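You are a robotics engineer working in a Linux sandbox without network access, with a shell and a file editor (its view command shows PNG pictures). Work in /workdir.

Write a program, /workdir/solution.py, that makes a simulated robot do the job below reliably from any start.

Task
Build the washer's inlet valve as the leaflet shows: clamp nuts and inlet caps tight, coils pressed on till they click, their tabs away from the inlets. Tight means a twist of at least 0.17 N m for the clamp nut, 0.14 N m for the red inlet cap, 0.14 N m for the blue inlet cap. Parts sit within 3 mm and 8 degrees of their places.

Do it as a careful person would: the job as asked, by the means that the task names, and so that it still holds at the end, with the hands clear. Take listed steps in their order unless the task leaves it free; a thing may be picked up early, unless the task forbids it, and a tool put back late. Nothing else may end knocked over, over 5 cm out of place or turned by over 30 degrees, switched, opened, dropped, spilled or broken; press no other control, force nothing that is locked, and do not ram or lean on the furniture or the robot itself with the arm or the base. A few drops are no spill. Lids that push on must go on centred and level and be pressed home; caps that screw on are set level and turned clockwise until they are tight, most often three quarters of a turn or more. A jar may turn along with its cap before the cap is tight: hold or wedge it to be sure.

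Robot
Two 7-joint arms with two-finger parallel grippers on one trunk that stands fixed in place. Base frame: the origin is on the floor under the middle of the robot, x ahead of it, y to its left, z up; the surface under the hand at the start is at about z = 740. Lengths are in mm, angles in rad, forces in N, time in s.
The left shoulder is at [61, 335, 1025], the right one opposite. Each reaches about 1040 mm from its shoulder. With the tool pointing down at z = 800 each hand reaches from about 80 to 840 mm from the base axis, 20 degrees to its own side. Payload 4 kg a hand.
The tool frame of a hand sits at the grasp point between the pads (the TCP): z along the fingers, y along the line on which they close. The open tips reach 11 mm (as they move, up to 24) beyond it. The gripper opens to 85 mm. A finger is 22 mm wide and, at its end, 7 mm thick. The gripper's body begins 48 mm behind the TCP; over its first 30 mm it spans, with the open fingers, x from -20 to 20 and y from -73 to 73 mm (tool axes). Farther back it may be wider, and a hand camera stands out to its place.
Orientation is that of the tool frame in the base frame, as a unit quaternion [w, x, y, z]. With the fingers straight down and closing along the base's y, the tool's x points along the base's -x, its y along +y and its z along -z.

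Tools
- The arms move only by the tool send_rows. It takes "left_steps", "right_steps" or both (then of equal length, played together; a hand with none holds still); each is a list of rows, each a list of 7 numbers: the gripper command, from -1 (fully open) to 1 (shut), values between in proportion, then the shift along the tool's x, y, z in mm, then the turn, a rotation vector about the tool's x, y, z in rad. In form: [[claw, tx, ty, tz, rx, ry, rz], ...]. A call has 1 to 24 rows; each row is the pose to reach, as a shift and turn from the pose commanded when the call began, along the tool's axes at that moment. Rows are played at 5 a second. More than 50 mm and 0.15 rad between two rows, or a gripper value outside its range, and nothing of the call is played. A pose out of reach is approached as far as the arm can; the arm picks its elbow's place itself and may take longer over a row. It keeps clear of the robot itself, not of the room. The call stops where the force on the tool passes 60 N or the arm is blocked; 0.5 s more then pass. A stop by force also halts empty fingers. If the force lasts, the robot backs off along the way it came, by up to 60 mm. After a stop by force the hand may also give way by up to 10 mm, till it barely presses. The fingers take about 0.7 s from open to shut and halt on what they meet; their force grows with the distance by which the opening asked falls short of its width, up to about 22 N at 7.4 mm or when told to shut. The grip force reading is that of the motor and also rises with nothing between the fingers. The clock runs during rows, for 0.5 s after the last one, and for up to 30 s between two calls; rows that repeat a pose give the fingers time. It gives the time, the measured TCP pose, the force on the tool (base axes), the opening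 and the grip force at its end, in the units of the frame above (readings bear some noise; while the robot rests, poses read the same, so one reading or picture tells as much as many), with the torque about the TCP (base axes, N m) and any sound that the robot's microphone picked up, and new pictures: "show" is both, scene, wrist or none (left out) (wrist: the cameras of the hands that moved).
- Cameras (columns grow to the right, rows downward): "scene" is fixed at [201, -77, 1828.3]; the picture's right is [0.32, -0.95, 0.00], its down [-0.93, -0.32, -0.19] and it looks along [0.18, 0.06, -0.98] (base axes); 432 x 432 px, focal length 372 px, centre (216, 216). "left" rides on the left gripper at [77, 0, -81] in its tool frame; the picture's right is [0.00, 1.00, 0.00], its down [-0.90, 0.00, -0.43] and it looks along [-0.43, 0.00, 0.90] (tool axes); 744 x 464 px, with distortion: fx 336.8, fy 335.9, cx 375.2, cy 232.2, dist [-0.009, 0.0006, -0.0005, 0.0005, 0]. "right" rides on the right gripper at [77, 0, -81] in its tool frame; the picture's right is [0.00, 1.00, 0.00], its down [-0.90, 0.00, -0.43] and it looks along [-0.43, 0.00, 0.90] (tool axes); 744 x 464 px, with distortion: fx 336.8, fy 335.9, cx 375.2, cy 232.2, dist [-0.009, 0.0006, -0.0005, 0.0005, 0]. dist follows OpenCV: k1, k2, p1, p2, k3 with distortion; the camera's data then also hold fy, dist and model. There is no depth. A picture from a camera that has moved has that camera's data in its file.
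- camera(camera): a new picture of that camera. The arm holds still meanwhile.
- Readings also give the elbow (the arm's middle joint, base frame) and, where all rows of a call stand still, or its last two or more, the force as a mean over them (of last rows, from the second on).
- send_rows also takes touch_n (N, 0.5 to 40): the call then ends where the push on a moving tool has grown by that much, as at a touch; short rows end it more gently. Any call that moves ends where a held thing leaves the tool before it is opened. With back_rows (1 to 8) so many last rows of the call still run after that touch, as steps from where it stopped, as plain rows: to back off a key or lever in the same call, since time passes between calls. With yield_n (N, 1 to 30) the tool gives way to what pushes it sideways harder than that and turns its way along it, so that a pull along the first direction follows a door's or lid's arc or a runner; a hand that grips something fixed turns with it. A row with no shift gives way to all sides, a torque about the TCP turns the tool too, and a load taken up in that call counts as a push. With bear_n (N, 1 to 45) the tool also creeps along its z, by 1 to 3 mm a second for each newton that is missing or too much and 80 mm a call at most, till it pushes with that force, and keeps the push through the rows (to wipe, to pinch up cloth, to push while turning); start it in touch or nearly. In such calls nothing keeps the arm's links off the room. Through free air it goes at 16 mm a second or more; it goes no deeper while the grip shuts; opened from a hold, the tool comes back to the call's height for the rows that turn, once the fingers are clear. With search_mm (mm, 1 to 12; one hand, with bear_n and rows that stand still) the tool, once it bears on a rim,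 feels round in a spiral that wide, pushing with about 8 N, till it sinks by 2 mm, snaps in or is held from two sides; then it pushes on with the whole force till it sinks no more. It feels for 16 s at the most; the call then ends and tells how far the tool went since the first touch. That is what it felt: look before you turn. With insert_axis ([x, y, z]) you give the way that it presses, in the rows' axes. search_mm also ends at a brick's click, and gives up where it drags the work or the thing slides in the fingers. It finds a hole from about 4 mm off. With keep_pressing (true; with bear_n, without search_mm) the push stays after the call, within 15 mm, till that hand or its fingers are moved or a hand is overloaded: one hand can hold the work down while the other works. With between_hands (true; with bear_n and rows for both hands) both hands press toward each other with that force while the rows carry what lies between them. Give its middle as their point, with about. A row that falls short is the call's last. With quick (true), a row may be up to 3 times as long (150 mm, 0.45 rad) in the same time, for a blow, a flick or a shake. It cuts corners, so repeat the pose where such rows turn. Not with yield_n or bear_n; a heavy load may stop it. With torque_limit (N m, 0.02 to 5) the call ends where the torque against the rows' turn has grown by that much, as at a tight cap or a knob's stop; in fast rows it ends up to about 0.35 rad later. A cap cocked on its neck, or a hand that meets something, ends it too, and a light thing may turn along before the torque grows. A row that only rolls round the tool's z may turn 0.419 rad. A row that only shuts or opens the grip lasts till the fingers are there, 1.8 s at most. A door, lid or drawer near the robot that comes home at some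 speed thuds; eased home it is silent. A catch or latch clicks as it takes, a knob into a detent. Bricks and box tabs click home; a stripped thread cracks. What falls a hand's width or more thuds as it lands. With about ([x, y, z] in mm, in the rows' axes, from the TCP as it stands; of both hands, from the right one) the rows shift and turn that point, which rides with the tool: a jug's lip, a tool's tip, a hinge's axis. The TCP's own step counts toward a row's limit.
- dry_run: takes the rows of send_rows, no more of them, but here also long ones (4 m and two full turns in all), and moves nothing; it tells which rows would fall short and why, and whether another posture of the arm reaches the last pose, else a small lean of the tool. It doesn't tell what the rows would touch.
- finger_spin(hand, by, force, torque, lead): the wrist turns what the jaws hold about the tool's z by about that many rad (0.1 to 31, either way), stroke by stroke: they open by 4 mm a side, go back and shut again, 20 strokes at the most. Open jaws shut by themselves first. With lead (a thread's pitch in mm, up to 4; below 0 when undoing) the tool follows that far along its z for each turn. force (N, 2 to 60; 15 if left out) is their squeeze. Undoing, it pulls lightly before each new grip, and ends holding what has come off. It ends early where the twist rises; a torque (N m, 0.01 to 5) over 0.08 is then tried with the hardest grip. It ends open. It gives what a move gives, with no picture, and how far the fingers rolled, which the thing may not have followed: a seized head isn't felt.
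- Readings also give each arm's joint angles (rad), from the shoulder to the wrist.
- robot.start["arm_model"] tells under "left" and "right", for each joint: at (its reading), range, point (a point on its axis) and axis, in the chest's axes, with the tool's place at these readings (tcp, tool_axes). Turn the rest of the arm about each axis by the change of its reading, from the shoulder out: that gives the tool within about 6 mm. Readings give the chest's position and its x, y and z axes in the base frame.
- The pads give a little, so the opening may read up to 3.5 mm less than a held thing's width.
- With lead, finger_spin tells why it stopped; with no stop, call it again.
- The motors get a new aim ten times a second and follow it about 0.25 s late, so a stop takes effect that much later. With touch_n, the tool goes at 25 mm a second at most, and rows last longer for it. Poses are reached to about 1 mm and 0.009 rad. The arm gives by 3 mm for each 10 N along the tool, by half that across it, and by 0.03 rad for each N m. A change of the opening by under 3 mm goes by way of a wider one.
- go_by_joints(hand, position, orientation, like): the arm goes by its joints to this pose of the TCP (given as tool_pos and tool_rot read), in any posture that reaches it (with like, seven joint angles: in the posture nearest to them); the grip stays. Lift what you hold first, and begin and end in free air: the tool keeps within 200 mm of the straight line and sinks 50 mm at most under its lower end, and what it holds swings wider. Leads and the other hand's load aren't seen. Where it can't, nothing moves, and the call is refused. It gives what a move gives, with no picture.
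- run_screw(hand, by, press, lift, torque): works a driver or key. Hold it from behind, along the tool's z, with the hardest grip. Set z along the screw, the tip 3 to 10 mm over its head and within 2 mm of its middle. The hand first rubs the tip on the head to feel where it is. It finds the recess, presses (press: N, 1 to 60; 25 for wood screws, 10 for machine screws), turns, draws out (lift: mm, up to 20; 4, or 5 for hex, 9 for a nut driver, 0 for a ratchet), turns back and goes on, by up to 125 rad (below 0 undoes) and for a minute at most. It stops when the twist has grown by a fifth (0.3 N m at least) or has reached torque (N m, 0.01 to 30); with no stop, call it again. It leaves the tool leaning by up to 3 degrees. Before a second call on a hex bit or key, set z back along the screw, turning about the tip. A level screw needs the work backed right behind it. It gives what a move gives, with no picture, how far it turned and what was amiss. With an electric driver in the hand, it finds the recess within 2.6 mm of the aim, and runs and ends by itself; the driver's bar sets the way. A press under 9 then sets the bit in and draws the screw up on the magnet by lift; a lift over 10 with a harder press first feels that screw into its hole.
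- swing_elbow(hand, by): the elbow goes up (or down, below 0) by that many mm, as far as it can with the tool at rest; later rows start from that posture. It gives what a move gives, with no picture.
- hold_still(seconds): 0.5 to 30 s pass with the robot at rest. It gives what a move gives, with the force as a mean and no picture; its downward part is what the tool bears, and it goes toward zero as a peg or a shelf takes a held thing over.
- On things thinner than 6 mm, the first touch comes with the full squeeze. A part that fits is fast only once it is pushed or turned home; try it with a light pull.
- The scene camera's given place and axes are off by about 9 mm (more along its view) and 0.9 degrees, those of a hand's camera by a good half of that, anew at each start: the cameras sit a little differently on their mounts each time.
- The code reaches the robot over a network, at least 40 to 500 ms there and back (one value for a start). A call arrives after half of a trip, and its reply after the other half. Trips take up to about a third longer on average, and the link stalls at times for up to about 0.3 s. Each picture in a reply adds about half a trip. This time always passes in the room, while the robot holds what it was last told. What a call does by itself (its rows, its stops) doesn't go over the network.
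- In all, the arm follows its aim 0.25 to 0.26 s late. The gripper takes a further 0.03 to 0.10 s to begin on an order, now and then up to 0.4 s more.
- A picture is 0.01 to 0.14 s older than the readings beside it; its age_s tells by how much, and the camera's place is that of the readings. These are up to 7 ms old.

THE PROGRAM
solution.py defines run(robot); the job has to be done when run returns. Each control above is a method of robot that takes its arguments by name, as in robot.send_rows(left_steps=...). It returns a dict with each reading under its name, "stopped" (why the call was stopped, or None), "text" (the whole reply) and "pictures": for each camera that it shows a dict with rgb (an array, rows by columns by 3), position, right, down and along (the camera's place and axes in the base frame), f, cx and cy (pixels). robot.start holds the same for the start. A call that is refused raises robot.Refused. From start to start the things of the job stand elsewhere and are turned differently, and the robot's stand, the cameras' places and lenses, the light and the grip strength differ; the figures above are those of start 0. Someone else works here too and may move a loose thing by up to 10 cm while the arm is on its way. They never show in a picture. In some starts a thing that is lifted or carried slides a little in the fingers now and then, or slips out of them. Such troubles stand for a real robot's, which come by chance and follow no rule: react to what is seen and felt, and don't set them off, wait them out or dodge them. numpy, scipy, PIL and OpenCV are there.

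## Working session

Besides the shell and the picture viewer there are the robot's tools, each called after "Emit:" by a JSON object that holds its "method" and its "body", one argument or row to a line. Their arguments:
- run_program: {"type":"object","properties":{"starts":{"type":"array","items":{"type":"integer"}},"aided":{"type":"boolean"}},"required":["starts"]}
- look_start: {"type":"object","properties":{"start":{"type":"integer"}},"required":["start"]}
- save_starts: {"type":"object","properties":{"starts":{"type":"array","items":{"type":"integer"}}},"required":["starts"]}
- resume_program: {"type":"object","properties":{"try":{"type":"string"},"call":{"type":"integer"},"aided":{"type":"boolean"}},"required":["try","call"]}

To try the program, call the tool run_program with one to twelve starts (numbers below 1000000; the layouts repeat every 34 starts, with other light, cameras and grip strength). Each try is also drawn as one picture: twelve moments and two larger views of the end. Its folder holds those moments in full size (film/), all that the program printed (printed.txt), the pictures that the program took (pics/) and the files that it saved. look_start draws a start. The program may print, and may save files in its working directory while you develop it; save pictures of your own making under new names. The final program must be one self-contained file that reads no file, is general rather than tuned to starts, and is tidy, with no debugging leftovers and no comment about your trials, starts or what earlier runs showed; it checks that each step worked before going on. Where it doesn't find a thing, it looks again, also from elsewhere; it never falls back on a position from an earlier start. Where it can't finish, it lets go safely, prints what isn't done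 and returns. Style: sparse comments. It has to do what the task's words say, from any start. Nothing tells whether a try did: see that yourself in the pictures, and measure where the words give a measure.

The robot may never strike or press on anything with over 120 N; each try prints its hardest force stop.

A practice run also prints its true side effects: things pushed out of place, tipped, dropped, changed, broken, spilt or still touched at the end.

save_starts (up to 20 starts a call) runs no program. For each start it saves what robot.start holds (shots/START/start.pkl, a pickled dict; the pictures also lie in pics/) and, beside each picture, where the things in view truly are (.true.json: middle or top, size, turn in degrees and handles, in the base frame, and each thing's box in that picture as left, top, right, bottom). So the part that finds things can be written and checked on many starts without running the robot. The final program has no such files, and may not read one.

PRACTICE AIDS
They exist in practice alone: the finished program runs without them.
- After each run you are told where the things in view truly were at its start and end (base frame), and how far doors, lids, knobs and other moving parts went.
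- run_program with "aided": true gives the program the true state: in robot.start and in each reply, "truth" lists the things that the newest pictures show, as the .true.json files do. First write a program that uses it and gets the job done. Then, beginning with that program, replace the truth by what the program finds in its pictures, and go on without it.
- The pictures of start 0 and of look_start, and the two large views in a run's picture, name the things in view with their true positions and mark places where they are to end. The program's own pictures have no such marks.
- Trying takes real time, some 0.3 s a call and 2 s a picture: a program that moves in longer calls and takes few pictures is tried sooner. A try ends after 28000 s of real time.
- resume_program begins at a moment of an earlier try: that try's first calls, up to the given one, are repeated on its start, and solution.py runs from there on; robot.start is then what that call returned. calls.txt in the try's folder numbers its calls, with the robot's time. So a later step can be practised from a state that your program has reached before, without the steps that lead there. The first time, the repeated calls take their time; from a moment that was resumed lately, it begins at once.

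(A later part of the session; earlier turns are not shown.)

```bash
cd /workdir/dev && cat parts.py clues.py
```

```text
from shapes import *  #DEV


# ---------------------------------------------------------------- parts

EDGE_WORTH = 4.0


class Kind:
    """A sort of loose part. Its frame has the origin in the middle of its foot and z up, as it is fitted.

    bands are the (radius, bottom, top) stretches that the fingers may hold; for fitting they hold the first,
    with their tips at the height 'tips'. 'lying' is the tilt at which the part rests on its side.
    """

    def __init__(self, name, colour, solids, bands=(), tips=0, lying=90, turned=True):
        self.name, self.colour, self.solids, self.turned = name, colour, solids, turned
        self.bands, self.tips, self.lying = bands, tips, lying
        self.pieces = [solid.edges(1e3 * X, 5)[0] for solid in solids]
        self.skin = np.vstack(self.pieces)
        self.hull = self.skin[ConvexHull(self.skin).vertices]
        self.middle = self.skin[:, 2].max() / 2 * Z
        self.radius = np.linalg.norm(self.skin - self.middle, axis=1).max()
        self.looks, self.body = {}, self if turned else Kind(name, colour, solids[:1])

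    def samples(self, eye, faces, edges):
        """Rows (point, tangent, material, weight) that sample the faces and then the edges seen from the eye."""
        R, count = along_axis(unit(self.middle - eye)), 200
        for _ in range(2):
            k = np.arange(count) + 0.5
            disc = 1.05 * self.radius * np.sqrt(k / count)[:, None] * np.c_[np.cos(2.39996 * k), np.sin(2.39996 * k), 0 * k]
            rays = unit(self.middle + disc @ R.T - eye)
            depth, material = cast(self.solids, eye, rays)
            hit, area = material >= 0, np.pi * (1.05 * self.radius) ** 2 / count
            count = int(count * faces / max(hit.sum(), 4))
        points, tangents, marked = outline(self.solids, eye, self.radius * 8 / edges)
        length = self.radius * 8 / edges * np.linalg.norm(np.cross(tangents, R[:, 2]), axis=1)
        rows = [np.c_[eye + depth[hit, None] * rays[hit], 0 * rays[hit], material[hit], np.full(hit.sum(), area)],
                np.c_[points, tangents, 0 * length, EDGE_WORTH * length * (0.5 + 0.5 * marked)]]
        rows = np.vstack([some[np.linspace(0, len(some) - 1, n).round().astype(int)] * np.r_[np.ones(7), len(some) / n]
                          for some, n in zip(rows, (faces, edges))])
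        rows[:, :3] -= self.middle
        return np.float32(rows)

    def look(self, polar, azimuth):
        if (polar, azimuth) not in self.looks:
            eye = self.middle + (170 + 4 * self.radius) * (spin(azimuth) @ turn(Y * np.radians(polar)))[:, 2]
            self.looks[polar, azimuth] = self.samples(eye, *[90 if self.turned else 150] * 2)
        return self.looks[polar, azimuth]


def coil(name, colour):
    body = Lathe([(6.8, 0, STEEL), (14.7, 0, colour), (14.7, 26.1, STEEL), (6.8, 26.1, colour), (6.8, 0, colour)])
    spades = [Box((19, 26.8), (y - 0.4, y + 0.4), (14.5, 20.8), BRASS) for y in (-4.35, 4.35)]
    return Kind(name, colour, [body, Box((12.8, 19), (-7.4, 7.4), (13.3, 23.3), colour), *spades],
                [(15, 2, 24)], 8, turned=False)


def cap(name, colour):
    return Kind(name, colour, [Lathe([(0, 28, colour), (14, 28, colour), (14, 0, colour), (17.2, 0, colour),
                                      (17.2, 30.7, colour), (16, 32.6, LID), (0, 32.6, LID)])], [(17.2, 1, 31)], 21)


def plate():
    holes = [Lathe([(r, 12.05, BLACK), (0, 12.05, BLACK)], (0, y, 0))
             for y, r in ((0, 7), (CHAMBER_Y, 7), (-CHAMBER_Y, 7), (STUD_Y, 3.5), (-STUD_Y, 3.5))]
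    flanges = [Box((side * 18, side * 20.4), (-108, 108), (0, 9), MIRROR) for side in (1, -1)]
    return Kind('retainer plate', STEEL, [Box((-20.4, 20.4), (-108, 108), (9, 12), STEEL), *flanges, *holes],
                [(20.4, 0, 12)], 2, turned=False)


DIAPHRAGM = Kind('diaphragm', BLACK, [Lathe([
    (0, 0, BLACK), (11.6, 0, BLACK), (11.6, 9.8, BLACK), (9.2, 11.8, WHITE), (5.9, 11.8, BLACK), (5.9, 4.5, MIRROR),
    (0, 4.5, MIRROR)])], [(11.9, 0, 10.5)], 4.5)
PLUNGER = Kind('plunger', GLINT, [Lathe([
    (0, 0.4, GLINT), (3.9, 0.4, MIRROR), (3.9, 24, GLINT), (0, 24, GLINT)])], [(4, 1, 24)], 10)
GUIDE = Kind('plunger guide', CREAM, [Lathe([
    (0, 8.8, CREAM), (13.4, 8.8, CREAM), (13.4, 0, CREAM), (16.4, 0, CREAM), (16.4, 11.8, CREAM), (6.5, 11.8, CREAM),
    (6.5, 42.7, CREAM), (0, 42.7, CREAM)])], [(6.5, 13, 42), (16.4, 0, 11)], 20, 107)
NUT = Kind('clamp nut', BRASS, [Lathe([
    (3.2, 0, BRASS), (6.9, 0, BRASS), (6.9, 10.6, BRASS), (12.3, 10.6, BRASS), (12.3, 18.3, BRASS), (11.5, 19.4, BRASS),
    (3.2, 19.4, BLACK), (3.2, 0, BLACK)])], [(12.3, 10.4, 19.2), (6.9, 0, 10)], 8)
SCREEN = Kind('filter screen', YELLOW, [Lathe([
    (0, 0, MIRROR), (8.8, 0, MIRROR), (8.8, 10.7, YELLOW), (11.3, 10.7, YELLOW), (11.3, 13, YELLOW),
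    (3.4, 13, YELLOW), (3.4, 23.7, YELLOW), (0, 23.7, YELLOW)])], [(3.4, 13, 24), (8.8, 0, 10.5)], 15, 77)
PLATE = plate()
RED_COIL, GREEN_COIL, BLUE_COIL = coil('red coil', RED), coil('green coil', GREEN), coil('blue coil', BLUE)
TAB = Kind('tab', BRASS, RED_COIL.solids[1:])
RED_CAP, BLUE_CAP = cap('red inlet cap', RED), cap('blue inlet cap', BLUE)
KINDS = [PLATE, GREEN_COIL, RED_CAP, RED_COIL, BLUE_CAP, BLUE_COIL, GUIDE, SCREEN, NUT, DIAPHRAGM, PLUNGER]


class Part:
    """A part at a pose. score, fit and lead (over the same part upside down) tell how well pictures bear it out."""

    def __init__(self, kind, pose, score=0.0, fit=0.0):
        self.kind, self.pose, self.score, self.fit, self.lead = kind, pose, score, fit, 0.0
        self.centre = pose(kind.middle)


def leaflet_steps():
    """The parts at their places, in the leaflet's order."""
    rows = [(kind, ROW_X, y, z) for kind, z in ((DIAPHRAGM, 40.1), (PLUNGER, 45.6), (GUIDE, 43.5))
            for y in (CHAMBER_Y, 0, -CHAMBER_Y)]
    rows += [(PLATE, ROW_X, 0, 46.2), (NUT, ROW_X, STUD_Y, 58.1), (NUT, ROW_X, -STUD_Y, 58.1),
             (RED_COIL, ROW_X, CHAMBER_Y, 58.5), (GREEN_COIL, ROW_X, 0, 58.5), (BLUE_COIL, ROW_X, -CHAMBER_Y, 58.5),
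             (SCREEN, INLET_X, INLET_Y, 33.8), (SCREEN, INLET_X, -INLET_Y, 33.8),
             (RED_CAP, INLET_X, INLET_Y, 31.8), (BLUE_CAP, INLET_X, -INLET_Y, 31.8)]
    return [Part(kind, Pose(place)) for kind, *place in rows]


SEATS = leaflet_steps()
# For what is screwed on: the thread's lead, how far over its seat the thread takes, and the least twist that is tight.
THREADS = {NUT: (1.0, 6.4, 0.17), RED_CAP: (2.0, 4.8, 0.14), BLUE_CAP: (2.0, 4.8, 0.14)}
COILS = (RED_COIL, GREEN_COIL, BLUE_COIL)
from view import *  #DEV
from parts import *  #DEV


# ---------------------------------------------------------------- what stands out from the table

TONES = np.float32([[1 / 3, 1 / 3, 1 / 3], [1, 0, -1], [-0.5, 1, -0.5]])
GROUND_TONE = {MAT: (0.0, -0.29, 0.015), TABLE: (0.08, 0.02, 0.035)}
# Lightness and its spread, hue, saturation and its spread, and the spread across the hue.
COLOURS = {RED: (-0.55, 0.5, -25, 0.85, 0.3, 0.1), GREEN: (-0.6, 0.5, 108, 0.45, 0.15, 0.14),
           BLUE: (-0.5, 0.5, 182, 0.8, 0.2, 0.045), YELLOW: (0.03, 0.25, 20.5, 1.2, 0.3, 0.04),
           BRASS: (-0.25, 0.45, 17.7, 0.9, 0.33, 0.04), CREAM: (0.28, 0.28, 15.5, 0.32, 0.08, 0.025),
           WHITE: (0.52, 0.2, 30, 0.02, 0.07, 0.025), BLACK: (-1.0, 0.36, 0, 0.0, 0.14, 0.035),
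           STEEL: (0.38, 0.25, 0, 0.01, 0.1, 0.03), MIRROR: (-0.15, 0.4, 0, -0.1, 0.2, 0.035)}
COVERED, SEAM = WHITE, WOOD


def on_table(points):
    x, y = points[..., 0], points[..., 1]
    return (x > TABLE_FRONT) & (x < 330) & (y < TABLE_LEFT) & (y > np.maximum(-520, 0.93 * x - 655))


def half_rays(view):
    shape = view.size[1] // 2, view.size[0] // 2
    return view.rays(lattice(*map(np.arange, shape))[:, ::-1] * 2 + 0.5), shape


def backdrop(view, things):
    """For every other pixel, the ground that should show there."""
    eye, (rays, shape) = view.pose.p, half_rays(view)
    depth = (TABLE_Z - eye[2]) / np.minimum(rays[:, 2], -1e-3)
    label = np.where(on_table(eye + depth[:, None] * rays), TABLE, COVERED)
    for solids, pose in things:
        o, d = pose.local(eye), rays @ pose.R
        corners = np.vstack([solid.edges(o, 6)[0] for solid in solids])
        near = np.flatnonzero(Box(*zip(corners.min(0) - 1, corners.max(0) + 1), 0).cast(o, d)[0] < np.inf)
        t, material = cast(solids, o, d[near])
        hit = t < depth[near]
        label[near[hit]], depth[near[hit]] = material[hit], t[hit]
    label = np.uint8(label.reshape(shape))
    covered = cv2.dilate(np.uint8((label < SLATE) | (view.free[::2, ::2] == 0)), np.ones((3, 3), np.uint8))
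    label[cv2.morphologyEx(label, cv2.MORPH_GRADIENT, np.ones((3, 3), np.uint8)) > 0] = SEAM
    label[covered > 0] = COVERED
    return label


def tones(rgb):
    return np.log(rgb + np.float32(12)) @ TONES.T


def smooth(image, weight, sigma):
    small = cv2.resize(np.dstack([image * weight[..., None], weight]), None, fx=0.25, fy=0.25, interpolation=cv2.INTER_AREA)
    total = sum(share * cv2.GaussianBlur(small, (0, 0), sigma * k / 4) for k, share in ((1, 1), (3, 0.03), (12, 1e-3)))
    total += 1e-5 * small.mean((0, 1))
    return cv2.resize(total[..., :3] / np.maximum(total[..., 3:], 1e-12), image.shape[1::-1])


def bell(tone, centre, spreads):
    return np.exp(-0.5 * (((tone - np.float32(centre)) / np.float32(spreads)) ** 2).sum(-1))


def study(view, leaflet):
    """Notes the ground in a view, and the light and colour cast that its bare stretches tell."""
    label = backdrop(view, [(BOARD, Pose()), (RINGS, Pose()), (VALVE, Pose()), (LEAFLET_RIM, leaflet)])
    excess = tones(cv2.resize(view.rgb, label.shape[::-1], interpolation=cv2.INTER_AREA))
    for material, own in GROUND_TONE.items():
        excess[label == material] -= np.float32(own)
    bare = np.float32(label >= MAT) + np.float32(1e-4)
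    light = np.median(excess[bare >= bare.max()], 0)
    for sigma, spreads in ((40, (0.3, 0.06, 0.04)), (20, (0.15, 0.05, 0.03)), (10, (0.1, 0.04, 0.025))):
        weight = bare * (bell(excess, light, spreads) + 1e-6)
        light = smooth(excess, weight, sigma)
    for material in (MAT, TABLE):
        own = weight * (label == material)
        if own.sum() > 200:
            light[label == material] = smooth(excess, own, 8)[label == material]
    view.label, view.light = label, np.float16(light)
    view.slate = np.median((excess - light)[label == SLATE], 0) if (label == SLATE).any() else np.zeros(3)
    return view


def covered(view, parts):
    """The view, with what known parts hide left out of its ground."""
    view = copy.copy(view)
    view.label = view.label.copy()
    for part in parts:
        for piece in part.kind.pieces:
            corners = cv2.convexHull(np.int32(np.rint(view.project(part.pose(piece)).clip(-4000, 4000) / 2)))
            cv2.fillConvexPoly(view.label, corners, COVERED)
            cv2.polylines(view.label, [corners], True, COVERED, 2)
    return view


def evidence(tone, label, slate, materials, scale):
    """For each material: 1 where a pixel looks like it, -1 where like the ground, 0 where neither or unknown."""
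    bare = np.zeros(label.shape, np.float32)
    for material, own in GROUND_TONE.items():
        here = label == material
        bare[here] = (4 * bell(tone[here], own, (0.06, 0.035, 0.025)) +
                      0.7 * bell(tone[here], np.add(own, (-0.15, 0.01, 0)), (0.22, 0.05, 0.025)))
    bare[label == SLATE] = 3 * bell(tone[label == SLATE], slate - (0.1, 0, 0), (0.25, 0.07, 0.03))
    bare[label == SEAM] = 1.5 * bell(tone[label == SEAM], (0, 0.05, 0.04), (0.3, 0.25, 0.05))

    def shown(material):
        lightness = np.ascontiguousarray(tone[..., 0])
        if material == LID:
            slope = np.hypot(*np.gradient(cv2.GaussianBlur(lightness, (0, 0), scale))) * scale
            colour = np.max([shown(RED), shown(BLUE), 0.8 * shown(STEEL)], 0)
            return colour + 0.5 * colour.clip(0) * np.tanh((0.012 - slope) / 0.005)
        if material == GLINT:
            plain = np.float32((label != COVERED) & (label != SEAM)) + 1e-4
            around = cv2.GaussianBlur(lightness * plain, (0, 0), 3 * scale) / cv2.GaussianBlur(plain, (0, 0), 3 * scale)
            glint = cv2.GaussianBlur((lightness - around).clip(0) * plain, (0, 0), scale)
            return np.tanh((glint * bell(tone[..., 1:], (-0.05, 0.01), (0.3, 0.08)) - 0.025) / 0.04) * plain
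        light, light_spread, hue, saturation, *spreads = COLOURS[material]
        like = bell(tone @ np.float32(turn(X * np.radians(hue))), (light, saturation, 0), (light_spread, *spreads)) ** 0.7
        return ((like - bare) / (like + bare + 0.06)).clip(-0.4 if material == MIRROR else -1) * (label != COVERED)
    return np.array([shown(material) for material in materials])


def ridges(tone, label, scale):
    """For six directions: how clear an edge runs that way."""
    tone = cv2.GaussianBlur(tone, (0, 0), 0.7)
    gx, gy = (cv2.Sobel(tone, -1, *order, scale=scale / 8) for order in ((1, 0), (0, 1)))
    maps = np.array([np.linalg.norm(gy * np.cos(a) - gx * np.sin(a), axis=2) for a in np.radians(np.arange(0, 180, 30))])
    usual = cv2.GaussianBlur(np.float32(maps.max(0)), (0, 0), 3 * scale)
    return np.tanh((maps - 0.5 * maps.max(0) - 0.4 * usual - 0.003) / (0.3 * usual + 0.01)).clip(-0.4) * (label != COVERED) * (label != SEAM)


# ---------------------------------------------------------------- finding parts

def clearance(points):
    """Signed distance to the table, the board and the valve's base."""
    distance = points[..., 2] - TABLE_Z
    for box in (BOARD[0], VALVE[0]):
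        out = np.abs(points - (box.low + box.high) / 2) - (box.high - box.low) / 2
        distance = np.minimum(distance, np.linalg.norm(out.clip(0), axis=-1) + out.max(-1).clip(max=0))
    return distance


DISC = np.array([spot for spot in lattice(*[np.arange(-3, 4) / 5] * 2, [0]) if spot @ spot < 0.45])
ALL_TURNS = np.array([spin(137.508 * i) @ turn(Y * np.arccos(z)) for i, z in enumerate(np.linspace(1, -1, 400))])


class Site:
    """What some views show about one spot, for trying poses of parts against."""

    def __init__(self, views, centre, radius=46.0, size=116):
        self.size = size
        ring = centre + radius / 3 * np.array([X, Y, -X, -Y, Z, 0 * Z])
        merit = [view.sees(ring).mean() ** 2 / np.linalg.norm(view.pose.p - centre) for view in views]
        self.views = [views[i] for i in np.argsort(merit)[::-1][:6] if merit[i] > max(0.3 * max(merit), 1 / 1500)]
        self.centre, self.cameras, self.maps, self.known = centre, [], [], []
        self.scale = self.size / 2 / radius
        grid = lattice(*[np.arange(self.size) - self.size / 2 + 0.5] * 2, [0])[:, [1, 0, 2]] / self.scale
        for view in self.views:
            R = along_axis(unit(centre - view.pose.p))
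            uv = np.float32(view.project(centre + grid @ R.T)).reshape(self.size, self.size, 2)
            label = cv2.remap(view.label, uv / 2 - 0.25, None, cv2.INTER_NEAREST, borderValue=COVERED)
            tone = tones(sample(view.rgb, uv)) - sample(np.float32(view.light), uv / 2 - 0.25)
            maps = np.vstack([evidence(tone, label, view.slate, range(SLATE), self.scale), ridges(tone, label, self.scale)])
            self.maps.append(np.float32([cv2.GaussianBlur(m, (0, 0), 0.8) for m in maps]))
            self.known.append(label != COVERED)
            self.cameras.append((Pose(view.pose.p, R), float(self.scale * np.linalg.norm(centre - view.pose.p))))

    def read(self, index, rows, centres, Rs):
        """What one view tells of sample rows at many poses, and where in it they fall."""
        camera, f = self.cameras[index]
        A = np.float32(np.swapaxes(Rs, 1, 2) @ camera.R)
        q = rows[..., :3] @ A + np.float32(camera.local(centres))[:, None]
        u, v = ((q[..., i] / q[..., 2] * f + self.size / 2).astype(np.int32).clip(0, self.size - 1) for i in (0, 1))
        layer, half = rows[..., 6].astype(np.int32), rows.shape[1] // 2
        t = rows[:, half:, 3:6] @ A
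        layer[:, half:] = SLATE + (np.arctan2(t[..., 1], t[..., 0]) * (6 / np.pi) + 6.5).astype(np.int32) % 6
        return (self.maps[index].take((layer * self.size + v) * self.size + u) * rows[..., 7]).sum(1), (v, u)

    def scores(self, kind, centres, Rs):
        total = 0
        for index, (camera, _) in enumerate(self.cameras):
            eye = unit(np.einsum('pi,pij->pj', camera.p - centres, Rs))
            step = 6 if kind.turned else 15
            polar = step * np.rint(np.degrees(np.arccos(eye[:, 2].clip(-1, 1))) / step)
            azimuth = 0 if kind.turned else 30 * np.rint(np.degrees(np.arctan2(eye[:, 1], eye[:, 0])) / 30) % 360
            sides, which = np.unique(polar * 360 + azimuth, return_inverse=True)
            rows = np.array([kind.look(*divmod(side, 360)) for side in sides])[which]
            total += self.read(index, rows, centres, along_axis(Rs[:, :, 2], camera.p - centres) if kind.turned else Rs)[0]
        return total

    def polish(self, kind, centre, R, spread):
        def poses(x):
            return centre + x[:, :3], R @ Rotation.from_rotvec(np.radians(x[:, 3:])).as_matrix()
        x, score = climb(lambda x: grounded(kind, self.scores(kind, *poses(x)), *poses(x)), np.zeros(6), spread, 5, 48)
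        return score, *(a[0] for a in poses(x[None]))

    def judge(self, kind, pose, reaches=(3, 2)):
        """The part at about this pose, fitted to its edges and scored closely."""
        pose = refine(kind, pose, self.views, reaches)[0]
        place, total, most = (pose(kind.middle)[None], pose.R[None]), 0, 20
        for index, view in enumerate(self.views):
            rows = kind.samples(pose.local(view.pose.p), 400, 400)[None]
            score, pixels = self.read(index, rows, *place)
            total, most = total + score, most + (self.known[index][pixels] * rows[..., 7]).sum()
        total = grounded(kind, total, *place)[0]
        return Part(kind, pose, total / len(self.views), total / most)

    def search(self, kind):
        """The part of this kind that fits best here."""
        axes = [(0, 0), (180, 0)] + [(tilt, yaw) for tilt in (25, 50, 75, 90, 107, 140) for yaw in range(0, 360, 30)]
        turns = np.array([spin(yaw) @ turn(Y * np.radians(tilt)) for tilt, yaw in axes])
        lift = -((kind.hull - kind.middle) @ turns[:, 2].T).min(0)
        spots = self.centre + DISC * kind.radius
        spots[:, 2] = ground(spots)
        spots = np.vstack([spots, spots[spots[:, 2] > spots[:, 2].min()] * [1, 1, 0] + spots[:, 2].min() * Z])
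        rough = np.array([self.scores(kind.body, spots + h * Z, np.tile(R, (len(spots), 1, 1))) for R, h in zip(turns, lift)])
        spread = np.array([2, 2, 2.5, 8, 8, 0])
        found = [self.polish(kind.body, spots[rough[i].argmax()] + lift[i] * Z, turns[i], spread)
                 for i in {0, *distinct(turns, rough.max(1), 3)}]
        centre = max(found, key=lambda f: f[0])[1]
        rough = self.scores(kind.body, np.tile(centre, (len(ALL_TURNS), 1)), ALL_TURNS)
        found += [self.polish(kind.body, centre, ALL_TURNS[i], spread * 0.7) for i in distinct(ALL_TURNS, rough, 4)]
        scores, centres, turns = map(np.array, zip(*found))
        best = max((self.judge(kind.body, centred(kind, centres[i], turns[i])) for i in distinct(turns, scores, 3, 12)),
                   key=lambda part: part.score)
        parts = [best] if kind.turned else []
        for flip in (DOWN,) if kind.turned else (DOWN, np.eye(3)):
            rolls = np.array([best.pose.R @ flip @ spin(roll) for roll in range(0, 1 if kind.turned else 360, 10)])
            R = rolls[self.scores(kind, np.tile(best.centre, (len(rolls), 1)), rolls).argmax()]
            parts.append(self.judge(kind, centred(kind, *self.polish(kind, best.centre, R, spread / 3)[1:])))
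        parts.sort(key=lambda part: -part.score)
        parts[0].lead = parts[0].score - parts[1].score
        return parts[0]


def distinct(turns, scores, count, apart=35):
    chosen = []
    for i in np.argsort(-scores):
        if len(chosen) < count and all(angle(turns[i, :, 2], turns[j, :, 2]) > apart for j in chosen):
            chosen.append(i)
    return chosen


def centred(kind, centre, R):
    return Pose(centre - R @ kind.middle, R)


def settled(part):
    """The part, stood exactly upright if it is nearly so and has nothing to lean on."""
    kind, R = part.kind, part.pose.R
    if kind is PLUNGER and R[2, 2] < 0:
        R = R @ DOWN
    tilt, levels = angle(R[:, 2], Z), ground(part.pose(kind.hull))
    if tilt < (12 if np.ptp(levels) == 0 else 4):
        R = spin(heading(R[:, 0]))
    part.pose = centred(kind, part.centre, R)
    if R[2, 2] > 0.9999 and abs(part.pose.p[2] - ground(part.pose.p)) < 3:
        part.pose.p[2] = ground(part.pose.p) - kind.hull[:, 2].min()
    part.centre = part.pose(kind.middle)
    return part


def grounded(kind, scores, centres, Rs):
    """Scores, less a share for parts that hover over the ground or sink into it."""
    gap = clearance(centres[:, None] + (kind.hull - kind.middle) @ np.swapaxes(Rs, 1, 2)).min(1)
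    return scores - np.abs(scores) * 0.03 * (np.abs(gap) - 1).clip(0, 15)


def votes(views, spots, colours):
    """For each colour: how well the views agree that something of it is at each spot."""
    total, count = np.zeros((len(colours),) + spots.shape[:-1], np.float32), np.zeros(spots.shape[:-1], np.float32)
    for view in views:
        tone = tones(cv2.resize(view.rgb, view.label.shape[::-1], interpolation=cv2.INTER_AREA)) - view.light
        uv = np.float32(view.project(spots) / 2 - 0.25)
        weight = np.float32(220 / np.linalg.norm(spots - view.pose.p, axis=-1)) ** 2
        count += weight * sample(np.float32(view.label != COVERED), uv)
        for layer, image in zip(total, evidence(tone, view.label, view.slate, colours, 0.7)):
            layer += weight * sample(cv2.GaussianBlur(np.float32(image), (0, 0), 0.8), uv)
    return dict(zip(colours, (total - 0.3) / (count + 0.5)))


def refine(kind, pose, views, reaches, screens=(), pivot=None, firmness=None):
    """Fits a part's edges to those in the views by moving it about a pivot. Also gives the share that fits."""
    views, share = [view for view in views if view.sees(pose(kind.skin)).mean() > 0.1], 0.0
    firmness = np.array(firmness or (1, 1, 1, 0.1, 0.1, 1e6 if kind.turned else 0.1))
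    for reach in reaches if views else ():
        edges = [Edges(view, kind.solids, pose, reach, 1 + kind.radius / 30, screens) for view in views]
        about = pivot or pose @ Pose(kind.middle)
        own = about.inverse() @ pose

        def misses(x):
            return np.concatenate([e.misses(about.nudged(x) @ own) for e in edges])
        weights = np.concatenate([e.weight for e in edges])
        x = least_squares(misses, np.zeros(6), weights, reach / 3, firmness)
        pose, share = about.nudged(x) @ own, weights @ np.exp(-0.5 * misses(x) ** 2) / sum(e.worth.sum() for e in edges)
    return pose, share


def tab_turn(view, kind, pose, screens=()):
    """By how many degrees a coil's tab is turned from where this pose has it, and the share of edges that say so."""
    screens, firmness = [(kind.body.solids, pose), *screens], (1e6,) * 5 + (0.01,)
    fits = [refine(TAB, pose @ Pose(R=spin(yaw)), [view], (2, 2), screens, pose, firmness) for yaw in range(-21, 22, 3)]
    best, share = max(fits, key=lambda fit: fit[1])
    return heading((pose.inverse() @ best).R[:, 0]), share


def in_hand(view, kind, held):
    """The pose of a part between the pads, given where it was: it may have slid, tipped or been caught off centre."""
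    def fit(start, free, doubt):
        pose, share = refine(kind, view.tool @ start, [view], (4, 2), pivot=view.tool @ Pose(start(kind.middle)),
                             firmness=[0.3 if i in free else 1e6 for i in range(6)])
        pose = view.tool.inverse() @ pose
        return pose, share - doubt - 0.008 * np.linalg.norm(pose(kind.middle) - middle)
    middle = held(kind.middle)
    if kind is PLATE:
        return max((fit(held.moved(z * Z), (0, 2, 4), 0) for z in (0, 3)), key=lambda f: f[1])
    tipped = [fit(centred(kind, middle + z * Z, turn(Y * np.radians(tilt)) @ held.R), (2, 4), 0.12)
              for z in (0, 4) for tilt in (-18, -8, 8, 18)]
    pose, share = max([fit(held.moved(z * Z), [2], 0) for z in range(-4, 11, 2)]
                      + [fit(held.moved(x * X), [0], 0.1) for x in (-6, -3, 3, 6)]
                      + [f for f in tipped if angle(f[0].axis, held.axis) > 5], key=lambda f: f[1])
    # Along the line of sight the picture tells little: a small shift is likelier sideways than a slide.
    slide, sight = (pose(kind.middle) - middle)[2], middle - CAMERA.p
    return pose.moved(-sight / sight[2] * np.clip(slide, -0.9, 0.9) * (abs(slide) < 2.1)), share


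def plate_at(views, spots, vote):
    """The plate, from the largest patch of steel."""
    count, labels, stats, _ = cv2.connectedComponentsWithStats(cv2.morphologyEx(
        np.uint8(vote > 0.1), cv2.MORPH_CLOSE, np.ones((5, 5), np.uint8)))
    if count < 2:
        return []
    patch = spots[labels == 1 + stats[1:, cv2.CC_STAT_AREA].argmax()]
    centre = patch.mean(0)
    R = along_axis(Z, np.cross(np.linalg.eigh(np.cov((patch - centre).T * [[1], [1], [0]] + 1e-3 * np.eye(3, len(patch))))[1][:, 2], Z))
    site = Site(views, centre, 150, 208)
    found = [site.polish(PLATE, centre * [1, 1, 0] + z * Z, R @ turn(Y * np.radians(tilt)), (5, 8, 4, 1.5, 8, 2))
             for tilt, z in ((0, 6), (0, -6), (18, 1), (-18, 1), (180, 6))]
    _, centre, R = site.polish(PLATE, *max(found, key=lambda f: f[0])[1:], (1.5, 2, 2, 0.5, 4, 0.6))
    return [site.judge(PLATE, centred(PLATE, centre, R), (4, 3, 2))]


def locate(views, wanted, known=()):
    """The best few parts of each wanted kind (kind: count) that the views show, but for the known ones."""
    spots = lattice(np.arange(-240, 240, 2.5), np.arange(-480, 445, 2.5), [0]).reshape(192, -1, 3)
    spots[..., 2] = ground(spots)
    layers = np.float32([spots + height * Z for height in (5, 12, 24)])
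    found, fresh = [], list(known)
    for stage in ([PLATE], KINDS[1:7], KINDS[7:10], [PLUNGER]):
        views = [covered(view, fresh) for view in views]
        kinds, fresh, guesses = [kind for kind in stage if wanted.get(kind)], [], []
        vote = votes(views, layers, list({kind.colour for kind in kinds})) if kinds else {}
        for kind in kinds:
            best = vote[kind.colour].max(0)
            if kind is PLATE:
                guesses += plate_at(views, spots, best)
                continue
            best = cv2.GaussianBlur(best, (0, 0), 0.5 if kind is PLUNGER else 2)
            peaks = np.flatnonzero((best == cv2.dilate(best, np.ones((9, 9), np.uint8))) & (best > (-0.3 if kind is PLUNGER else -0.15)))
            for peak in peaks[np.argsort(-best.flat[peaks])][:wanted[kind] + (6 if kind is PLUNGER else 3)]:
                site = Site(views, spots.reshape(-1, 3)[peak] + kind.middle)
                if site.views:
                    guesses.append(site.search(kind))
        for part in sorted(guesses, key=lambda part: -part.score):
            part.why = 'full' if sum(other.kind is part.kind for other in fresh) >= wanted[part.kind] else 'overlap' if any(  #DEV
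                np.linalg.norm(other.centre - part.centre) < 18 for other in fresh) else 'weak'  #DEV
            REJECTS.append(part)  #DEV
            if (part.fit > (0.05 if part.kind is PLUNGER else 0.12)
                    and sum(other.kind is part.kind for other in fresh) < wanted[part.kind]
                    and all(np.linalg.norm(other.centre - part.centre) > 18 for other in fresh)):
                fresh.append(part)
        found += fresh
    return found
REJECTS = []  #DEV
```

```bash
cd /workdir/dev && cat arm.py room.py plan.py log.py
```

```text
from view import *  #DEV


# ---------------------------------------------------------------- arms

UPPER_ARM, FOREARM, WRIST = 420.9, 314.4, 309.4


def facing(yaw, pitch=0.0):
    """Tool axes: fingers down, camera on the robot's side at yaw 0; pitch lowers the camera."""
    return spin(yaw) @ turn(-Y * np.radians(pitch)) @ DOWN


def lean_and_yaw(R):
    lean = unit(np.array([R[1, 2], -R[0, 2], 0])) * np.arccos(np.clip(-R[2, 2], -1, 1))
    return lean, heading(-(turn(-lean) @ R)[:, 0])


class Arm:
    """One arm. Its poses are told in self.frame, which becomes the valve's once that is found."""

    def __init__(self, robot, name):
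        self.robot, self.name = robot, name
        self.side = 1 if name == 'left' else -1
        chest = Pose(robot.start['chest position'], np.array(robot.start['chest axes']).T)
        self.shoulder = self.shoulder_in_base = chest(robot.start['arm_model'][name]['point'][1])
        self.frame, self.mount, self.biases = Pose(), CAMERA, []
        self.opening, self.heard = 85.0, ''
        self.note(robot.start)

    def note(self, reply):
        def read(key):
            return np.array(reply[f'{self.name}_{key}'], float)
        self.reading = Pose(read('tool_pos'), Rotation.from_quat(np.roll(read('tool_rot'), -1)).as_matrix())
        self.pose = self.frame.inverse() @ self.reading
        self.force, self.gap, self.joints = read('contact_force'), float(read('finger_gap')), read('joint angles')
        self.heard += str(reply.get('heard') or '')
        return reply

    def reframe(self, change):
        self.frame, self.pose = self.frame @ change, change.inverse() @ self.pose
        self.shoulder = self.frame.local(self.shoulder_in_base)

    def situate(self, view):
        tool = (view.given @ CAMERA.inverse()).moved(-np.mean(self.biases[:8], 0))
        return view.place(self.frame.inverse() @ tool, self.mount, 16 if self.mount is CAMERA else 3)

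    def look(self, picture=None):
        """Takes a picture. The camera's place is steadier than the tool's reading, but for a fixed offset."""
        view = View(picture or self.robot.camera(camera=self.name)['pictures'][self.name], self.gap)
        self.biases.append(view.given.p - self.reading(CAMERA.p))
        self.pose = self.situate(view).tool
        return view

    def posture(self, pose):
        """Joint angles that give this pose with the elbow up, or None beyond the arm's length."""
        wrist = pose.p - WRIST * pose.axis - self.shoulder
        span = np.linalg.norm(wrist)
        if not 262 < span < UPPER_ARM + FOREARM - 8:
            return None
        lift = np.arccos(wrist[2] / span) - np.arccos((UPPER_ARM ** 2 + span ** 2 - FOREARM ** 2) / (2 * UPPER_ARM * span))
        bend = np.arccos((span ** 2 - UPPER_ARM ** 2 - FOREARM ** 2) / (2 * UPPER_ARM * FOREARM))
        R = (spin(heading(wrist)) @ turn(Y * (lift + bend))).T @ pose.R
        k = 1 if R[0, 2] >= 0 else -1
        return np.array([-self.side * np.radians(heading(self.frame.R @ wrist)), lift, 0, bend,
                         self.side * np.arctan2(k * R[1, 2], k * R[0, 2]), k * np.arccos(np.clip(R[2, 2], -1, 1)),
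                         self.side * np.arctan2(k * R[2, 1], -k * R[2, 0]) % (2 * np.pi) - np.pi])

    def bearing(self, pose):
        return heading(pose.p - WRIST * pose.axis - self.shoulder)

    def roll(self, pose):
        """Where the pose lies in the wrist's one turn, 0 to 360 degrees."""
        return self.side * (lean_and_yaw(pose.R)[1] - self.bearing(pose)) % 360

    def reaches(self, pose):
        joints = self.posture(pose)
        return joints is not None and abs(joints[5]) < 1.95 and abs(joints[0]) < 1.6 and 12 < self.roll(pose) < 348

    def effort(self, pose):
        """A cost that grows toward the limits of the joints and toward a straight wrist."""
        joints = self.posture(pose)
        return (max(0, abs(joints[5]) - 1.5) * 6 + max(0, 0.45 - abs(joints[5])) * 12 + max(0, 0.8 - joints[3]) * 5
                + max(0, joints[3] - 2.2) * 6 + abs(joints[4]) + max(0, abs(self.roll(pose) - 180) - 130) / 20)

    def path(self, start, goal, step=45.0, swing=0.135):
        ends = [np.r_[e.p, lean_and_yaw(e.R)[0], np.radians(self.bearing(e) + self.side * self.roll(e))]
                for e in (start, goal)]
        if abs(ends[1][6] - ends[0][6]) > 6:
            ends[1][6] -= 2 * np.pi * np.sign(ends[1][6] - ends[0][6])
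        change = ends[1] - ends[0]
        count = max(np.linalg.norm(change[:3]) / step, (np.linalg.norm(change[3:6]) + abs(change[6])) / swing, 1)
        return [Pose(x[:3], turn(x[3:6]) @ turn(Z * x[6]) @ DOWN)
                for x in np.linspace(*ends, int(np.ceil(count)) + 1)[1:]]

    def rows(self, start, poses):
        rows, last = [], np.zeros(3)
        for pose in poses:
            vector = turn_between(start.R, pose.R)
            last = min(vector, vector - 2 * np.pi * unit(vector), key=lambda v: np.linalg.norm(v - last))
            rows.append([1 - 2 * float(self.opening) / 85, *start.local(pose.p).tolist(), *last.tolist()])
        return {f'{self.name}_steps': rows}

    def can_play(self, poses):
        few = poses[::-(len(poses) // 20 + 1)][::-1]
        try:
            return 'fall short' not in self.robot.dry_run(**self.rows(self.pose, few))['text']
        except self.robot.Refused:
            return False

    def play(self, poses, **options):
        start, reply = self.pose, None
        for i in range(0, len(poses), 22):
            reply = self.note(self.robot.send_rows(**self.rows(start, poses[i:i + 22]), **options))
            if reply['stopped']:
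                break
            start = poses[i:i + 22][-1]
        return reply

    def go(self, goal, step=45.0, **options):
        return self.play(self.path(self.pose, goal, step), **options)

    def settle(self, goal):
        for _ in range(3):
            if np.linalg.norm(goal.p - self.pose.p) > 0.3 or np.linalg.norm(turn_between(goal.R, self.pose.R)) > 0.005:
                self.go(goal, 10, touch_n=6)

    def grip(self, opening):
        self.opening = np.clip(opening, 0, 85)
        return self.play([self.pose])

    def twist(self, by, lead, **options):
        reply = self.note(self.robot.finger_spin(hand=self.name, by=by, lead=lead, **options))
        self.opening = min(self.gap, 85)
        return abs(float(reply.get('fingers rolled') or 0)), reply['stopped'] or ''

    def straighten(self):
        """Brings the elbow up and unwinds the joints, the tool ending where it is."""
        like = self.posture(self.pose)
        if like is not None and np.abs(like - self.joints)[:6].max() > 0.6:
            rotation = np.roll(Rotation.from_matrix(self.reading.R).as_quat(), 1)
            with contextlib.suppress(self.robot.Refused):
                self.note(self.robot.go_by_joints(hand=self.name, position=self.reading.p.tolist(),
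                                                  orientation=rotation.tolist(), like=like.tolist()))
from arm import *  #DEV


# ---------------------------------------------------------------- keeping clear

CELL, CORNER, CELLS = 2.0, np.array([-340.0, -620.0]), (410, 620)
LOOSE_TOP = 46.0


def crate(xs, ys, zs, step):
    """Points on the faces of a box."""
    axes = [np.linspace(*ends, int((ends[1] - ends[0]) / step) + 2) for ends in (xs, ys, zs)]
    points = lattice(*axes)
    return points[((points == points[0]) | (points == points[-1])).any(1)]


@functools.lru_cache(64)
def hand_points(narrow, wide):
    """Points on the fingers while they close from one gap to the other, and on the rest of the hand."""
    y, tip = wide / 2, tip_reach(narrow)
    fingers = np.vstack([crate((-11, 11), (narrow / 2, y + 7), (tip - 12, tip), 4),
                         crate((-11, 11), (y + 2, y + 13), (tip - 38, tip - 6), 6)])
    links = np.vstack([crate((-20, 20), (y, y + 31), (tip - 52, tip - 38), 12), crate((-20, 20), (0, 73), (-90, -62), 14)])
    barrel = np.array([(r * np.cos(a), r * np.sin(a), z) for a in np.radians(np.arange(0, 360, 24))
                       for r, z in ((25, -50), (38, -100), (40, -130), (46, -170), (46, -220), (50, -270), (55, -330))])
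    rest = [links, links * [1, -1, 1], barrel, crate((-54, -30), (-19, 19), (-122, -82), 14),
            crate((66, 101), (-14, 14), (-115, -78), 14), crate((38, 78), (-46, 46), (-172, -150), 20)]
    return np.vstack([fingers, fingers * [1, -1, 1]]), np.vstack(rest)


def cells(points):
    index = np.clip(np.rint((points[..., :2] - CORNER) / CELL).astype(int), 0, np.array(CELLS) - 1)
    return index[..., 0], index[..., 1]


def stamp(heights, solids, pose, radius):
    """Raises a height map to the top of some solids."""
    low, high = cells(pose.p - radius), cells(pose.p + radius)
    window = heights[low[0]:high[0] + 1, low[1]:high[1] + 1]
    spots = CORNER + CELL * lattice(np.arange(low[0], high[0] + 1), np.arange(low[1], high[1] + 1))
    eye = pose.p + 3e4 * Z
    rays = unit(np.c_[spots, np.zeros(len(spots))] - eye)
    depth = np.concatenate([cast(solids, pose.local(eye), rays[i:i + 8000] @ pose.R)[0] for i in range(0, len(rays), 8000)])
    np.maximum(window, (eye[2] + depth * rays[:, 2]).reshape(window.shape), out=window)


def fixed_heights(leaflet):
    heights = np.full(CELLS, TABLE_Z, np.float32)
    stamp(heights, BOARD + RINGS, Pose(), 360)
    stamp(heights, VALVE, Pose(), 125)
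    if leaflet:
        stamp(heights, LEAFLET, leaflet, 340)
    else:
        heights[:] = np.maximum(heights, (1.73 * (CORNER[0] + CELL * np.arange(CELLS[0]) - 130))[:, None].clip(max=260))
    return heights


class Room:
    """How high things stand around the valve, widened by several margins."""

    def __init__(self, heights):
        self.maps = {margin: cv2.dilate(heights, cv2.getStructuringElement(cv2.MORPH_ELLIPSE, (margin + 1,) * 2))
                     for margin in (0, 2, 4, 8)}
        self.maps[16] = np.maximum(cv2.dilate(heights, np.ones((17, 17), np.uint8)), LOOSE_TOP)
        self.bare = CELL * cv2.distanceTransform(np.uint8(np.abs(heights) < 0.5), cv2.DIST_L2, 3)

    def above(self, points, margin):
        return (points[..., 2] - self.maps[margin][cells(points)]).min()

    def spare(self, pose, narrow, wide):
        """The widest margin that the hand keeps at a pose; below 0 if it would touch something."""
        fingers, rest = (pose(points) for points in hand_points(round(narrow), round(wide)))
        if self.above(rest, 4) < 4:
            return -1
        for margin in (8, 4, 2, 0):
            if self.above(fingers, margin) > 0.6:
                return min(margin, 8 if self.above(rest, 8) > 10 else 2)
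        return -1

    def headroom(self, pose, gap, load=()):
        """The height of the hand and its load over all that may stand beneath."""
        fingers, rest = hand_points(round(gap), round(gap))
        return self.above(pose(np.vstack([fingers[::5], rest, *load])), 16)

    def route(self, arm, goal, load=()):
        """Poses that lead up, across and down to the goal, or None."""
        gap = min(max(arm.opening, arm.gap), 85)
        start = arm.pose
        ends = [end.moved(Z * max(0, 14 - self.headroom(end, gap, load))) for end in (start, goal)]
        for draw, lift in ((0, 0), (0, 25), (0, 50), (60, 30), (0, 90), (120, 60), (-80, 60), (-160, 120), (60, 160)):
            stops = [ends[0], ends[1]]
            if lift:
                direct = arm.path(*ends, step=20)
                stops[1:1] = [pose.moved(lift * Z + draw * unit((arm.shoulder - pose.p) * [1, 1, 0]))
                              for pose in (direct[len(direct) // 5], direct[len(direct) * 4 // 5])]
            legs = list(zip(stops, stops[1:]))
            checks = [pose for leg in legs for pose in arm.path(*leg, step=20)]
            if all(self.headroom(pose, gap, load) > 10 for pose in checks) and all(
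                    arm.posture(pose) is not None for pose in checks):
                poses = [pose for leg in legs for pose in arm.path(*leg)]
                if ends[0].p[2] > start.p[2]:
                    poses = arm.path(start, ends[0], 20) + [ends[0]] + poses
                if ends[1].p[2] > goal.p[2]:
                    poses += [ends[1]] * 2 + arm.path(ends[1], goal, 15)
                if arm.can_play(poses):
                    return poses
        return None
from room import *  #DEV
from clues import *  #DEV


# ---------------------------------------------------------------- planning

MOST_LEAN = 64
PAD_SPOTS = lattice(np.arange(-15, 15.1, 1.5), [0], np.arange(-24, 10, 1.5))


class Move:
    """A way to take a part: tool is the TCP's pose and width the part's there.

    rest is the tilt at which it is to be set down on the mat, or None if it goes straight to its seat.
    """

    def __init__(self, arm, part, tool, width, opening, rest=None):
        self.arm, self.part, self.tool, self.width, self.opening, self.rest = arm, part, tool, width, opening, rest
        self.held = tool.inverse() @ part.pose


def way_up(tool):
    """The steepest direction in which the open fingers slide off what is between them."""
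    return unit(Z - tool.R[2, 1] * tool.R[:, 1])


def breadth(kind, held):
    return 2 * np.abs(held(kind.hull)[:, 1]).max()


def clear_opening(arm, room, kind, tool, held, width):
    """The opening with which the hand best gets to a pose, and a cost for how tight that is."""
    if not (arm.reaches(tool) and arm.reaches(tool.moved(80 * way_up(tool)))):
        return 0, np.inf
    passing = held(kind.skin) - np.arange(0, 50, 7)[:, None, None] * (way_up(tool) @ tool.R)
    passing = passing[(np.abs(passing[..., 0]) < 14) & (passing[..., 2] < tip_reach(width) + 2.5)]
    options = [(0, np.inf)]
    for extra in (14, 10, 7, 4):
        opening = min(85, 2 * np.abs(passing[:, 1]).max(initial=width / 2) + extra)
        margin = min(room.spare(tool.moved(h * way_up(tool)), width, opening) for h in (0, 20))
        if margin >= 0:
            options.append((opening, 1.5 * max(0, 5 - margin) + 40 / extra))
        if margin >= 4:
            break
    return min(options, key=lambda option: option[1])


def seat_tools(arm, room, seat, held, width):
    """(cost, pose) for each pose of the tool that puts the held part on its seat, best first."""
    options = []
    for yaw in range(0, 360, 15 if seat.kind.turned else 180 if seat.kind is PLATE else 360):
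        tool = seat.pose @ Pose(R=spin(yaw)) @ held.inverse()
        if arm.reaches(tool) and arm.reaches(tool.moved(60 * Z)):
            margin = room.spare(tool.moved(Z), width, width + 6)
            options.append((abs(arm.roll(tool) - 180) / 45 - min(margin, 4) + 20 * (margin < 0), tool))
    return sorted(options, key=lambda option: option[0])


def strain(arm, tool):
    """A cost for working far across the body, and for changing the hand's place or turn."""
    return (max(0, -arm.side * tool.p[1]) / 40 + min(np.linalg.norm(tool.p - arm.pose.p), 300) / 300
            + min(np.linalg.norm(turn_between(arm.pose.R, tool.R)), 0.5) * 2)


def top_holds(kind):
    """(cost, pose of the tool in the part's frame) for each hold from above. A coil's tab faces the camera."""
    radius, _, top = kind.bands[0]
    if kind is PLATE:
        holds = [(yaw, shift, abs(shift) / 4) for yaw in (90, 270) for shift in (0, 12, -12, 24, -24)]
    elif kind.turned:
        holds = [(yaw, 0, 0) for yaw in range(0, 360, 15)]
    else:
        holds = [(180 + skew, 0, abs(skew) / 4) for skew in (0, 8, -8, 16, -16, 24, -24)]
    return [(cost + rise, Pose((0, shift, kind.tips + rise + tip_reach(2 * radius)), facing(yaw)))
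            for rise in (0, 2.5, 5, 6.5) if kind.tips + rise < top - 3.3 for yaw, shift, cost in holds]


def takers(arms, room, seat):
    """The arms that can put a part on this seat."""
    return [arm for arm in arms if seat_tools(arm, room, seat, top_holds(seat.kind)[0][1].inverse(), 0)]


def direct_move(arms, room, part, seat):
    """The best hold from above with which an upright part can go straight to its seat."""
    kind, width, options = part.kind, 2 * part.kind.bands[0][0], []
    for arm in takers(arms, room, seat) if angle(part.pose.axis, Z) < (25 if kind is PLATE else 1) else ():
        for cost, hold in top_holds(kind):
            tool = part.pose @ hold
            if arm.reaches(tool):
                options.append((cost + strain(arm, tool) + arm.effort(tool), arm, tool, hold.inverse()))
    best, move = np.inf, None
    for cost, arm, tool, held in sorted(options, key=lambda option: option[0]):
        if cost < best:
            opening, tightness = clear_opening(arm, room, kind, tool, held, width)
            if cost + tightness < best and (kind.turned or any(
                    option[0] < 10 for option in seat_tools(arm, room, seat, held, width))):
                best, move = cost + tightness, Move(arm, part, tool, width, opening)
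    return move


def viewpoints(arm, room, target, distances):
    """Poses from which the arm's camera looks straight at a spot."""
    poses = [Pose(target, facing(yaw, pitch)) @ Pose(-CAMERA.p - distance * CAMERA.axis)
             for distance in distances for yaw in range(0, 360, 30) for pitch in (-25, -5, 15, 28)]
    return [pose for pose in poses if arm.reaches(pose) and arm.effort(pose) < 4 and room.headroom(pose, 85) > 14]


def pad_places(kind, R):
    """Rows (place of the TCP, width, cost) of the holds that the pads can take with tool axes R, in the part's frame."""
    rows, skin = [], kind.skin @ R
    for radius, low, high in kind.bands:
        tip, heights = tip_reach(2 * radius), np.linspace(low, high, 24)
        line = heights[:, None] * R[2]
        places = line.mean(0) - PAD_SPOTS - tip * Z
        q = line - places[:, None]
        on_pad = (np.abs(q[..., 0]) < 11) & (q[..., 2] < tip)
        overlap = on_pad.mean(1) * (high - low)
        off_middle = np.abs(on_pad @ heights / np.maximum(on_pad.sum(1), 1) - kind.middle[2])
        q = skin[np.abs(skin[:, 1]) > radius + 0.3] - places[:, None]
        good = (overlap > 4.4) & ~((np.abs(q[..., 0]) < 13) & (q[..., 2] < tip + 2)).any(1)
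        cost = 40 / np.clip(overlap, 1, 14) + off_middle / 6 + np.abs(PAD_SPOTS[:, 0]) / 20
        rows.append(np.c_[places @ R.T, np.full(len(places), 2 * radius), cost][good])
    return np.vstack(rows)


def resting(kind, held, tilt):
    """The tool's pose that rests the held part at this tilt on level ground, its middle over the origin."""
    pitch = np.degrees(np.arctan2(held.axis[0], -held.axis[2]))
    pitch = min(((pitch + sign * tilt + 180) % 360 - 180 for sign in (1, -1)), key=abs)
    R = facing(0, -pitch)
    return Pose(-(R @ held(kind.middle)) * [1, 1, 0] - (held(kind.hull) @ R[2]).min() * Z, R)


def rests(room, move, takers):
    """Poses of the tool that set the held part down on bare mat within reach of a taker, best first."""
    arm, kind, held = move.arm, move.part.kind, move.held
    spots = lattice(np.arange(-170, 81, 15), np.arange(-330, 331, 15), [0])
    free = room.bare[cells(spots)]
    span = np.min([np.linalg.norm((spots - taker.shoulder)[:, :2], axis=1) for taker in takers], 0)
    cost = np.linalg.norm(spots - move.part.centre, axis=1) / 12 - np.minimum(free, 55) + (span - 600).clip(0) / 3
    tool = resting(kind, held, move.rest or 0)
    for spot in [spots[i] for i in np.argsort(cost) if free[i] > min(kind.radius, 22) + 10 and span[i] < 690][:80]:
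        tools = [pose for pose in (Pose(spot, spin(yaw)) @ tool for yaw in range(0, 360, 30)) if arm.reaches(pose)]
        for pose in sorted(tools, key=arm.effort):
            if (room.above((pose @ held)(kind.skin), 8) > -1 and arm.reaches(pose.moved(80 * Z))
                    and room.spare(pose, move.width, min(85, breadth(kind, held) + 10)) >= 4):
                yield pose


def side_moves(arms, room, part, tilt):
    """Moves, best first, that take a part as it lies and let it be set down at a tilt."""
    kind, options = part.kind, []
    level = heading(part.pose.R[2]) if angle(part.pose.axis, Z) > 1 else 0
    for yaw, pitch in lattice(level + np.arange(0, 360, 11.25), np.arange(-180, 180, 7.5)):
        R = facing(yaw, pitch)
        world = part.pose.R @ R
        down = resting(kind, Pose(R=R.T), tilt)
        leans = np.array([angle(world[:, 2], -Z), angle(down.axis, -Z)])
        if leans.max() > MOST_LEAN or abs(world[2, 1]) > 0.6:
            continue
        rows = pad_places(kind, R)
        y, tip = rows[:, 3:4] / 2, tip_reach(rows[:, 3:4])
        ends = lattice((-11, 0, 11), (-1, 1), (0, 7, 14))
        corners = np.stack(np.broadcast_arrays(ends[:, 0], ends[:, 1] * (y + ends[:, 2]), tip), -1) @ R.T + rows[:, None, :3]
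        points = part.pose(corners)
        good = ((points[..., 2] - room.maps[2][cells(points)]).min(1) > 1.0) & (down(corners @ R)[..., 2].min(1) > 2.0)
        if good.any():
            *place, width, cost = rows[good][rows[good, 4].argmin()]
            cost += ((leans / 35) ** 2).sum() + 8 * abs(world[2, 1])
            if tilt and kind in COILS:  # A tab that lies sideways is in the way of the next hold.
                rise = 90 - angle(down.R @ R[0], Z)
                cost += 0.8 * min(abs(rise + 28), max(0, 65 - rise))
            options.append((cost, Pose(place, R), width))
    moves = []
    for cost, hold, width in options:
        for arm in arms:
            tool = part.pose @ hold
            opening, tightness = clear_opening(arm, room, kind, tool, hold.inverse(), width)
            if opening:
                moves.append((cost + tightness + strain(arm, tool) + arm.effort(tool),
                              Move(arm, part, tool, width, opening, tilt)))
    return [move for _, move in sorted(moves, key=lambda option: option[0])]


def good_rests(arms, room, move, seat):
    """Where to set the part down so that it can go on from there: to its seat, or from its side to its foot."""
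    kind = move.part.kind
    for tool in itertools.islice(rests(room, move, seat and not move.rest and takers(arms, room, seat) or arms), 120):
        part = Part(kind, tool @ move.held)
        if move.rest:
            ahead = Pose(part.centre + 8 * Z, facing(heading(part.pose.axis) + 180, kind.lying / 2)).nudged((0, 0, -22, 0, 0, 0))
            good = any(arm.reaches(pose) and arm.effort(pose) < 2 and room.spare(pose, 10, 50) >= 2
                       for arm in arms for pose in (ahead, ahead @ Pose(R=spin(180))))
        else:
            good = not seat or direct_move(arms, room, part, seat)
        if good:
            yield tool


def best_move(arms, room, part, seat=None):
    """The next move that brings a part nearer to its seat; with no seat, one that gets it out of the way."""
    move = seat and direct_move(arms, room, part, seat)
    for tilt in () if move else (0, part.kind.lying):
        for option in side_moves(arms, room, part, tilt)[:10]:
            if next(good_rests(arms, room, option, seat), None):
                return option
    return move
import pickle, time, resource, os  #LOG
np.set_printoptions(precision=1, suppress=True, linewidth=200)  #LOG
class Spy:  #LOG
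    truth, calls, clock, last = [], 0, 0, None  #LOG
    def __init__(self, robot): self.r = robot  #LOG
    def __getattr__(self, name):  #LOG
        a = getattr(self.r, name)  #LOG
        if name in ('start', 'Refused'): return a  #LOG
        def call(**k):  #LOG
            Spy.calls += 1; r = a(**k); Spy.truth = r.get('truth') or Spy.truth; Spy.clock = r.get('time', Spy.clock); Spy.last = r  #LOG
            if r.get('stopped') and 'by as much as was asked' not in r['stopped'] or r.get('heard'): log('   !', name, r.get('stopped'), r.get('heard'))  #LOG
            return r  #LOG
        return call  #LOG
def log(*a):  #LOG
    with open('log.txt', 'a') as f: print('%d %.0f' % (Spy.calls, Spy.clock), ' '.join(' '.join('%.2f' % x if isinstance(x, float) else str(x) for x in a).split()), file=f)  #LOG
def tell(part):  #LOG
    return '%s %s tilt %.0f sc %.0f fit %.2f lead %.0f' % (part.kind.name, part.centre, angle(part.pose.axis, Z), part.score, part.fit, part.lead)  #LOG
def true(arm, kind, pose):  #LOG
    c = pose(kind.middle + (6 * X if kind in COILS else 0)); ts = [t for t in Spy.truth if t['name'].split()[-1] == kind.name.split()[-1]]  #LOG
    if not ts: return ''  #LOG
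    t = min(ts, key=lambda t: np.linalg.norm(arm.frame.local(t['centre']) - c))  #LOG
    return 'TRUE-est %s tilt %s' % (arm.frame.local(t['centre']) - c, t['tilt'])  #LOG
def dump(tag, views=(), **k):  #LOG
    pack = lambda x: (x.p, x.R) if isinstance(x, Pose) else KINDS.index(x) if isinstance(x, Kind) else (KINDS.index(x.kind), x.pose.p, x.pose.R) if isinstance(x, Part) else [pack(y) for y in x] if isinstance(x, list) else x  #LOG
    V = [dict(png=cv2.imencode('.png', v.rgb)[1], f=v.f, c=v.c, gap=v.gap, tool=pack(v.tool), mount=pack(v.tool.inverse() @ v.pose)) for v in views]  #LOG
    with open('dump.pkl', 'ab') as f: pickle.dump(dict(tag=tag, call=Spy.calls, views=V, truth=Spy.truth, **{a: pack(b) for a, b in k.items()}), f)  #LOG
```

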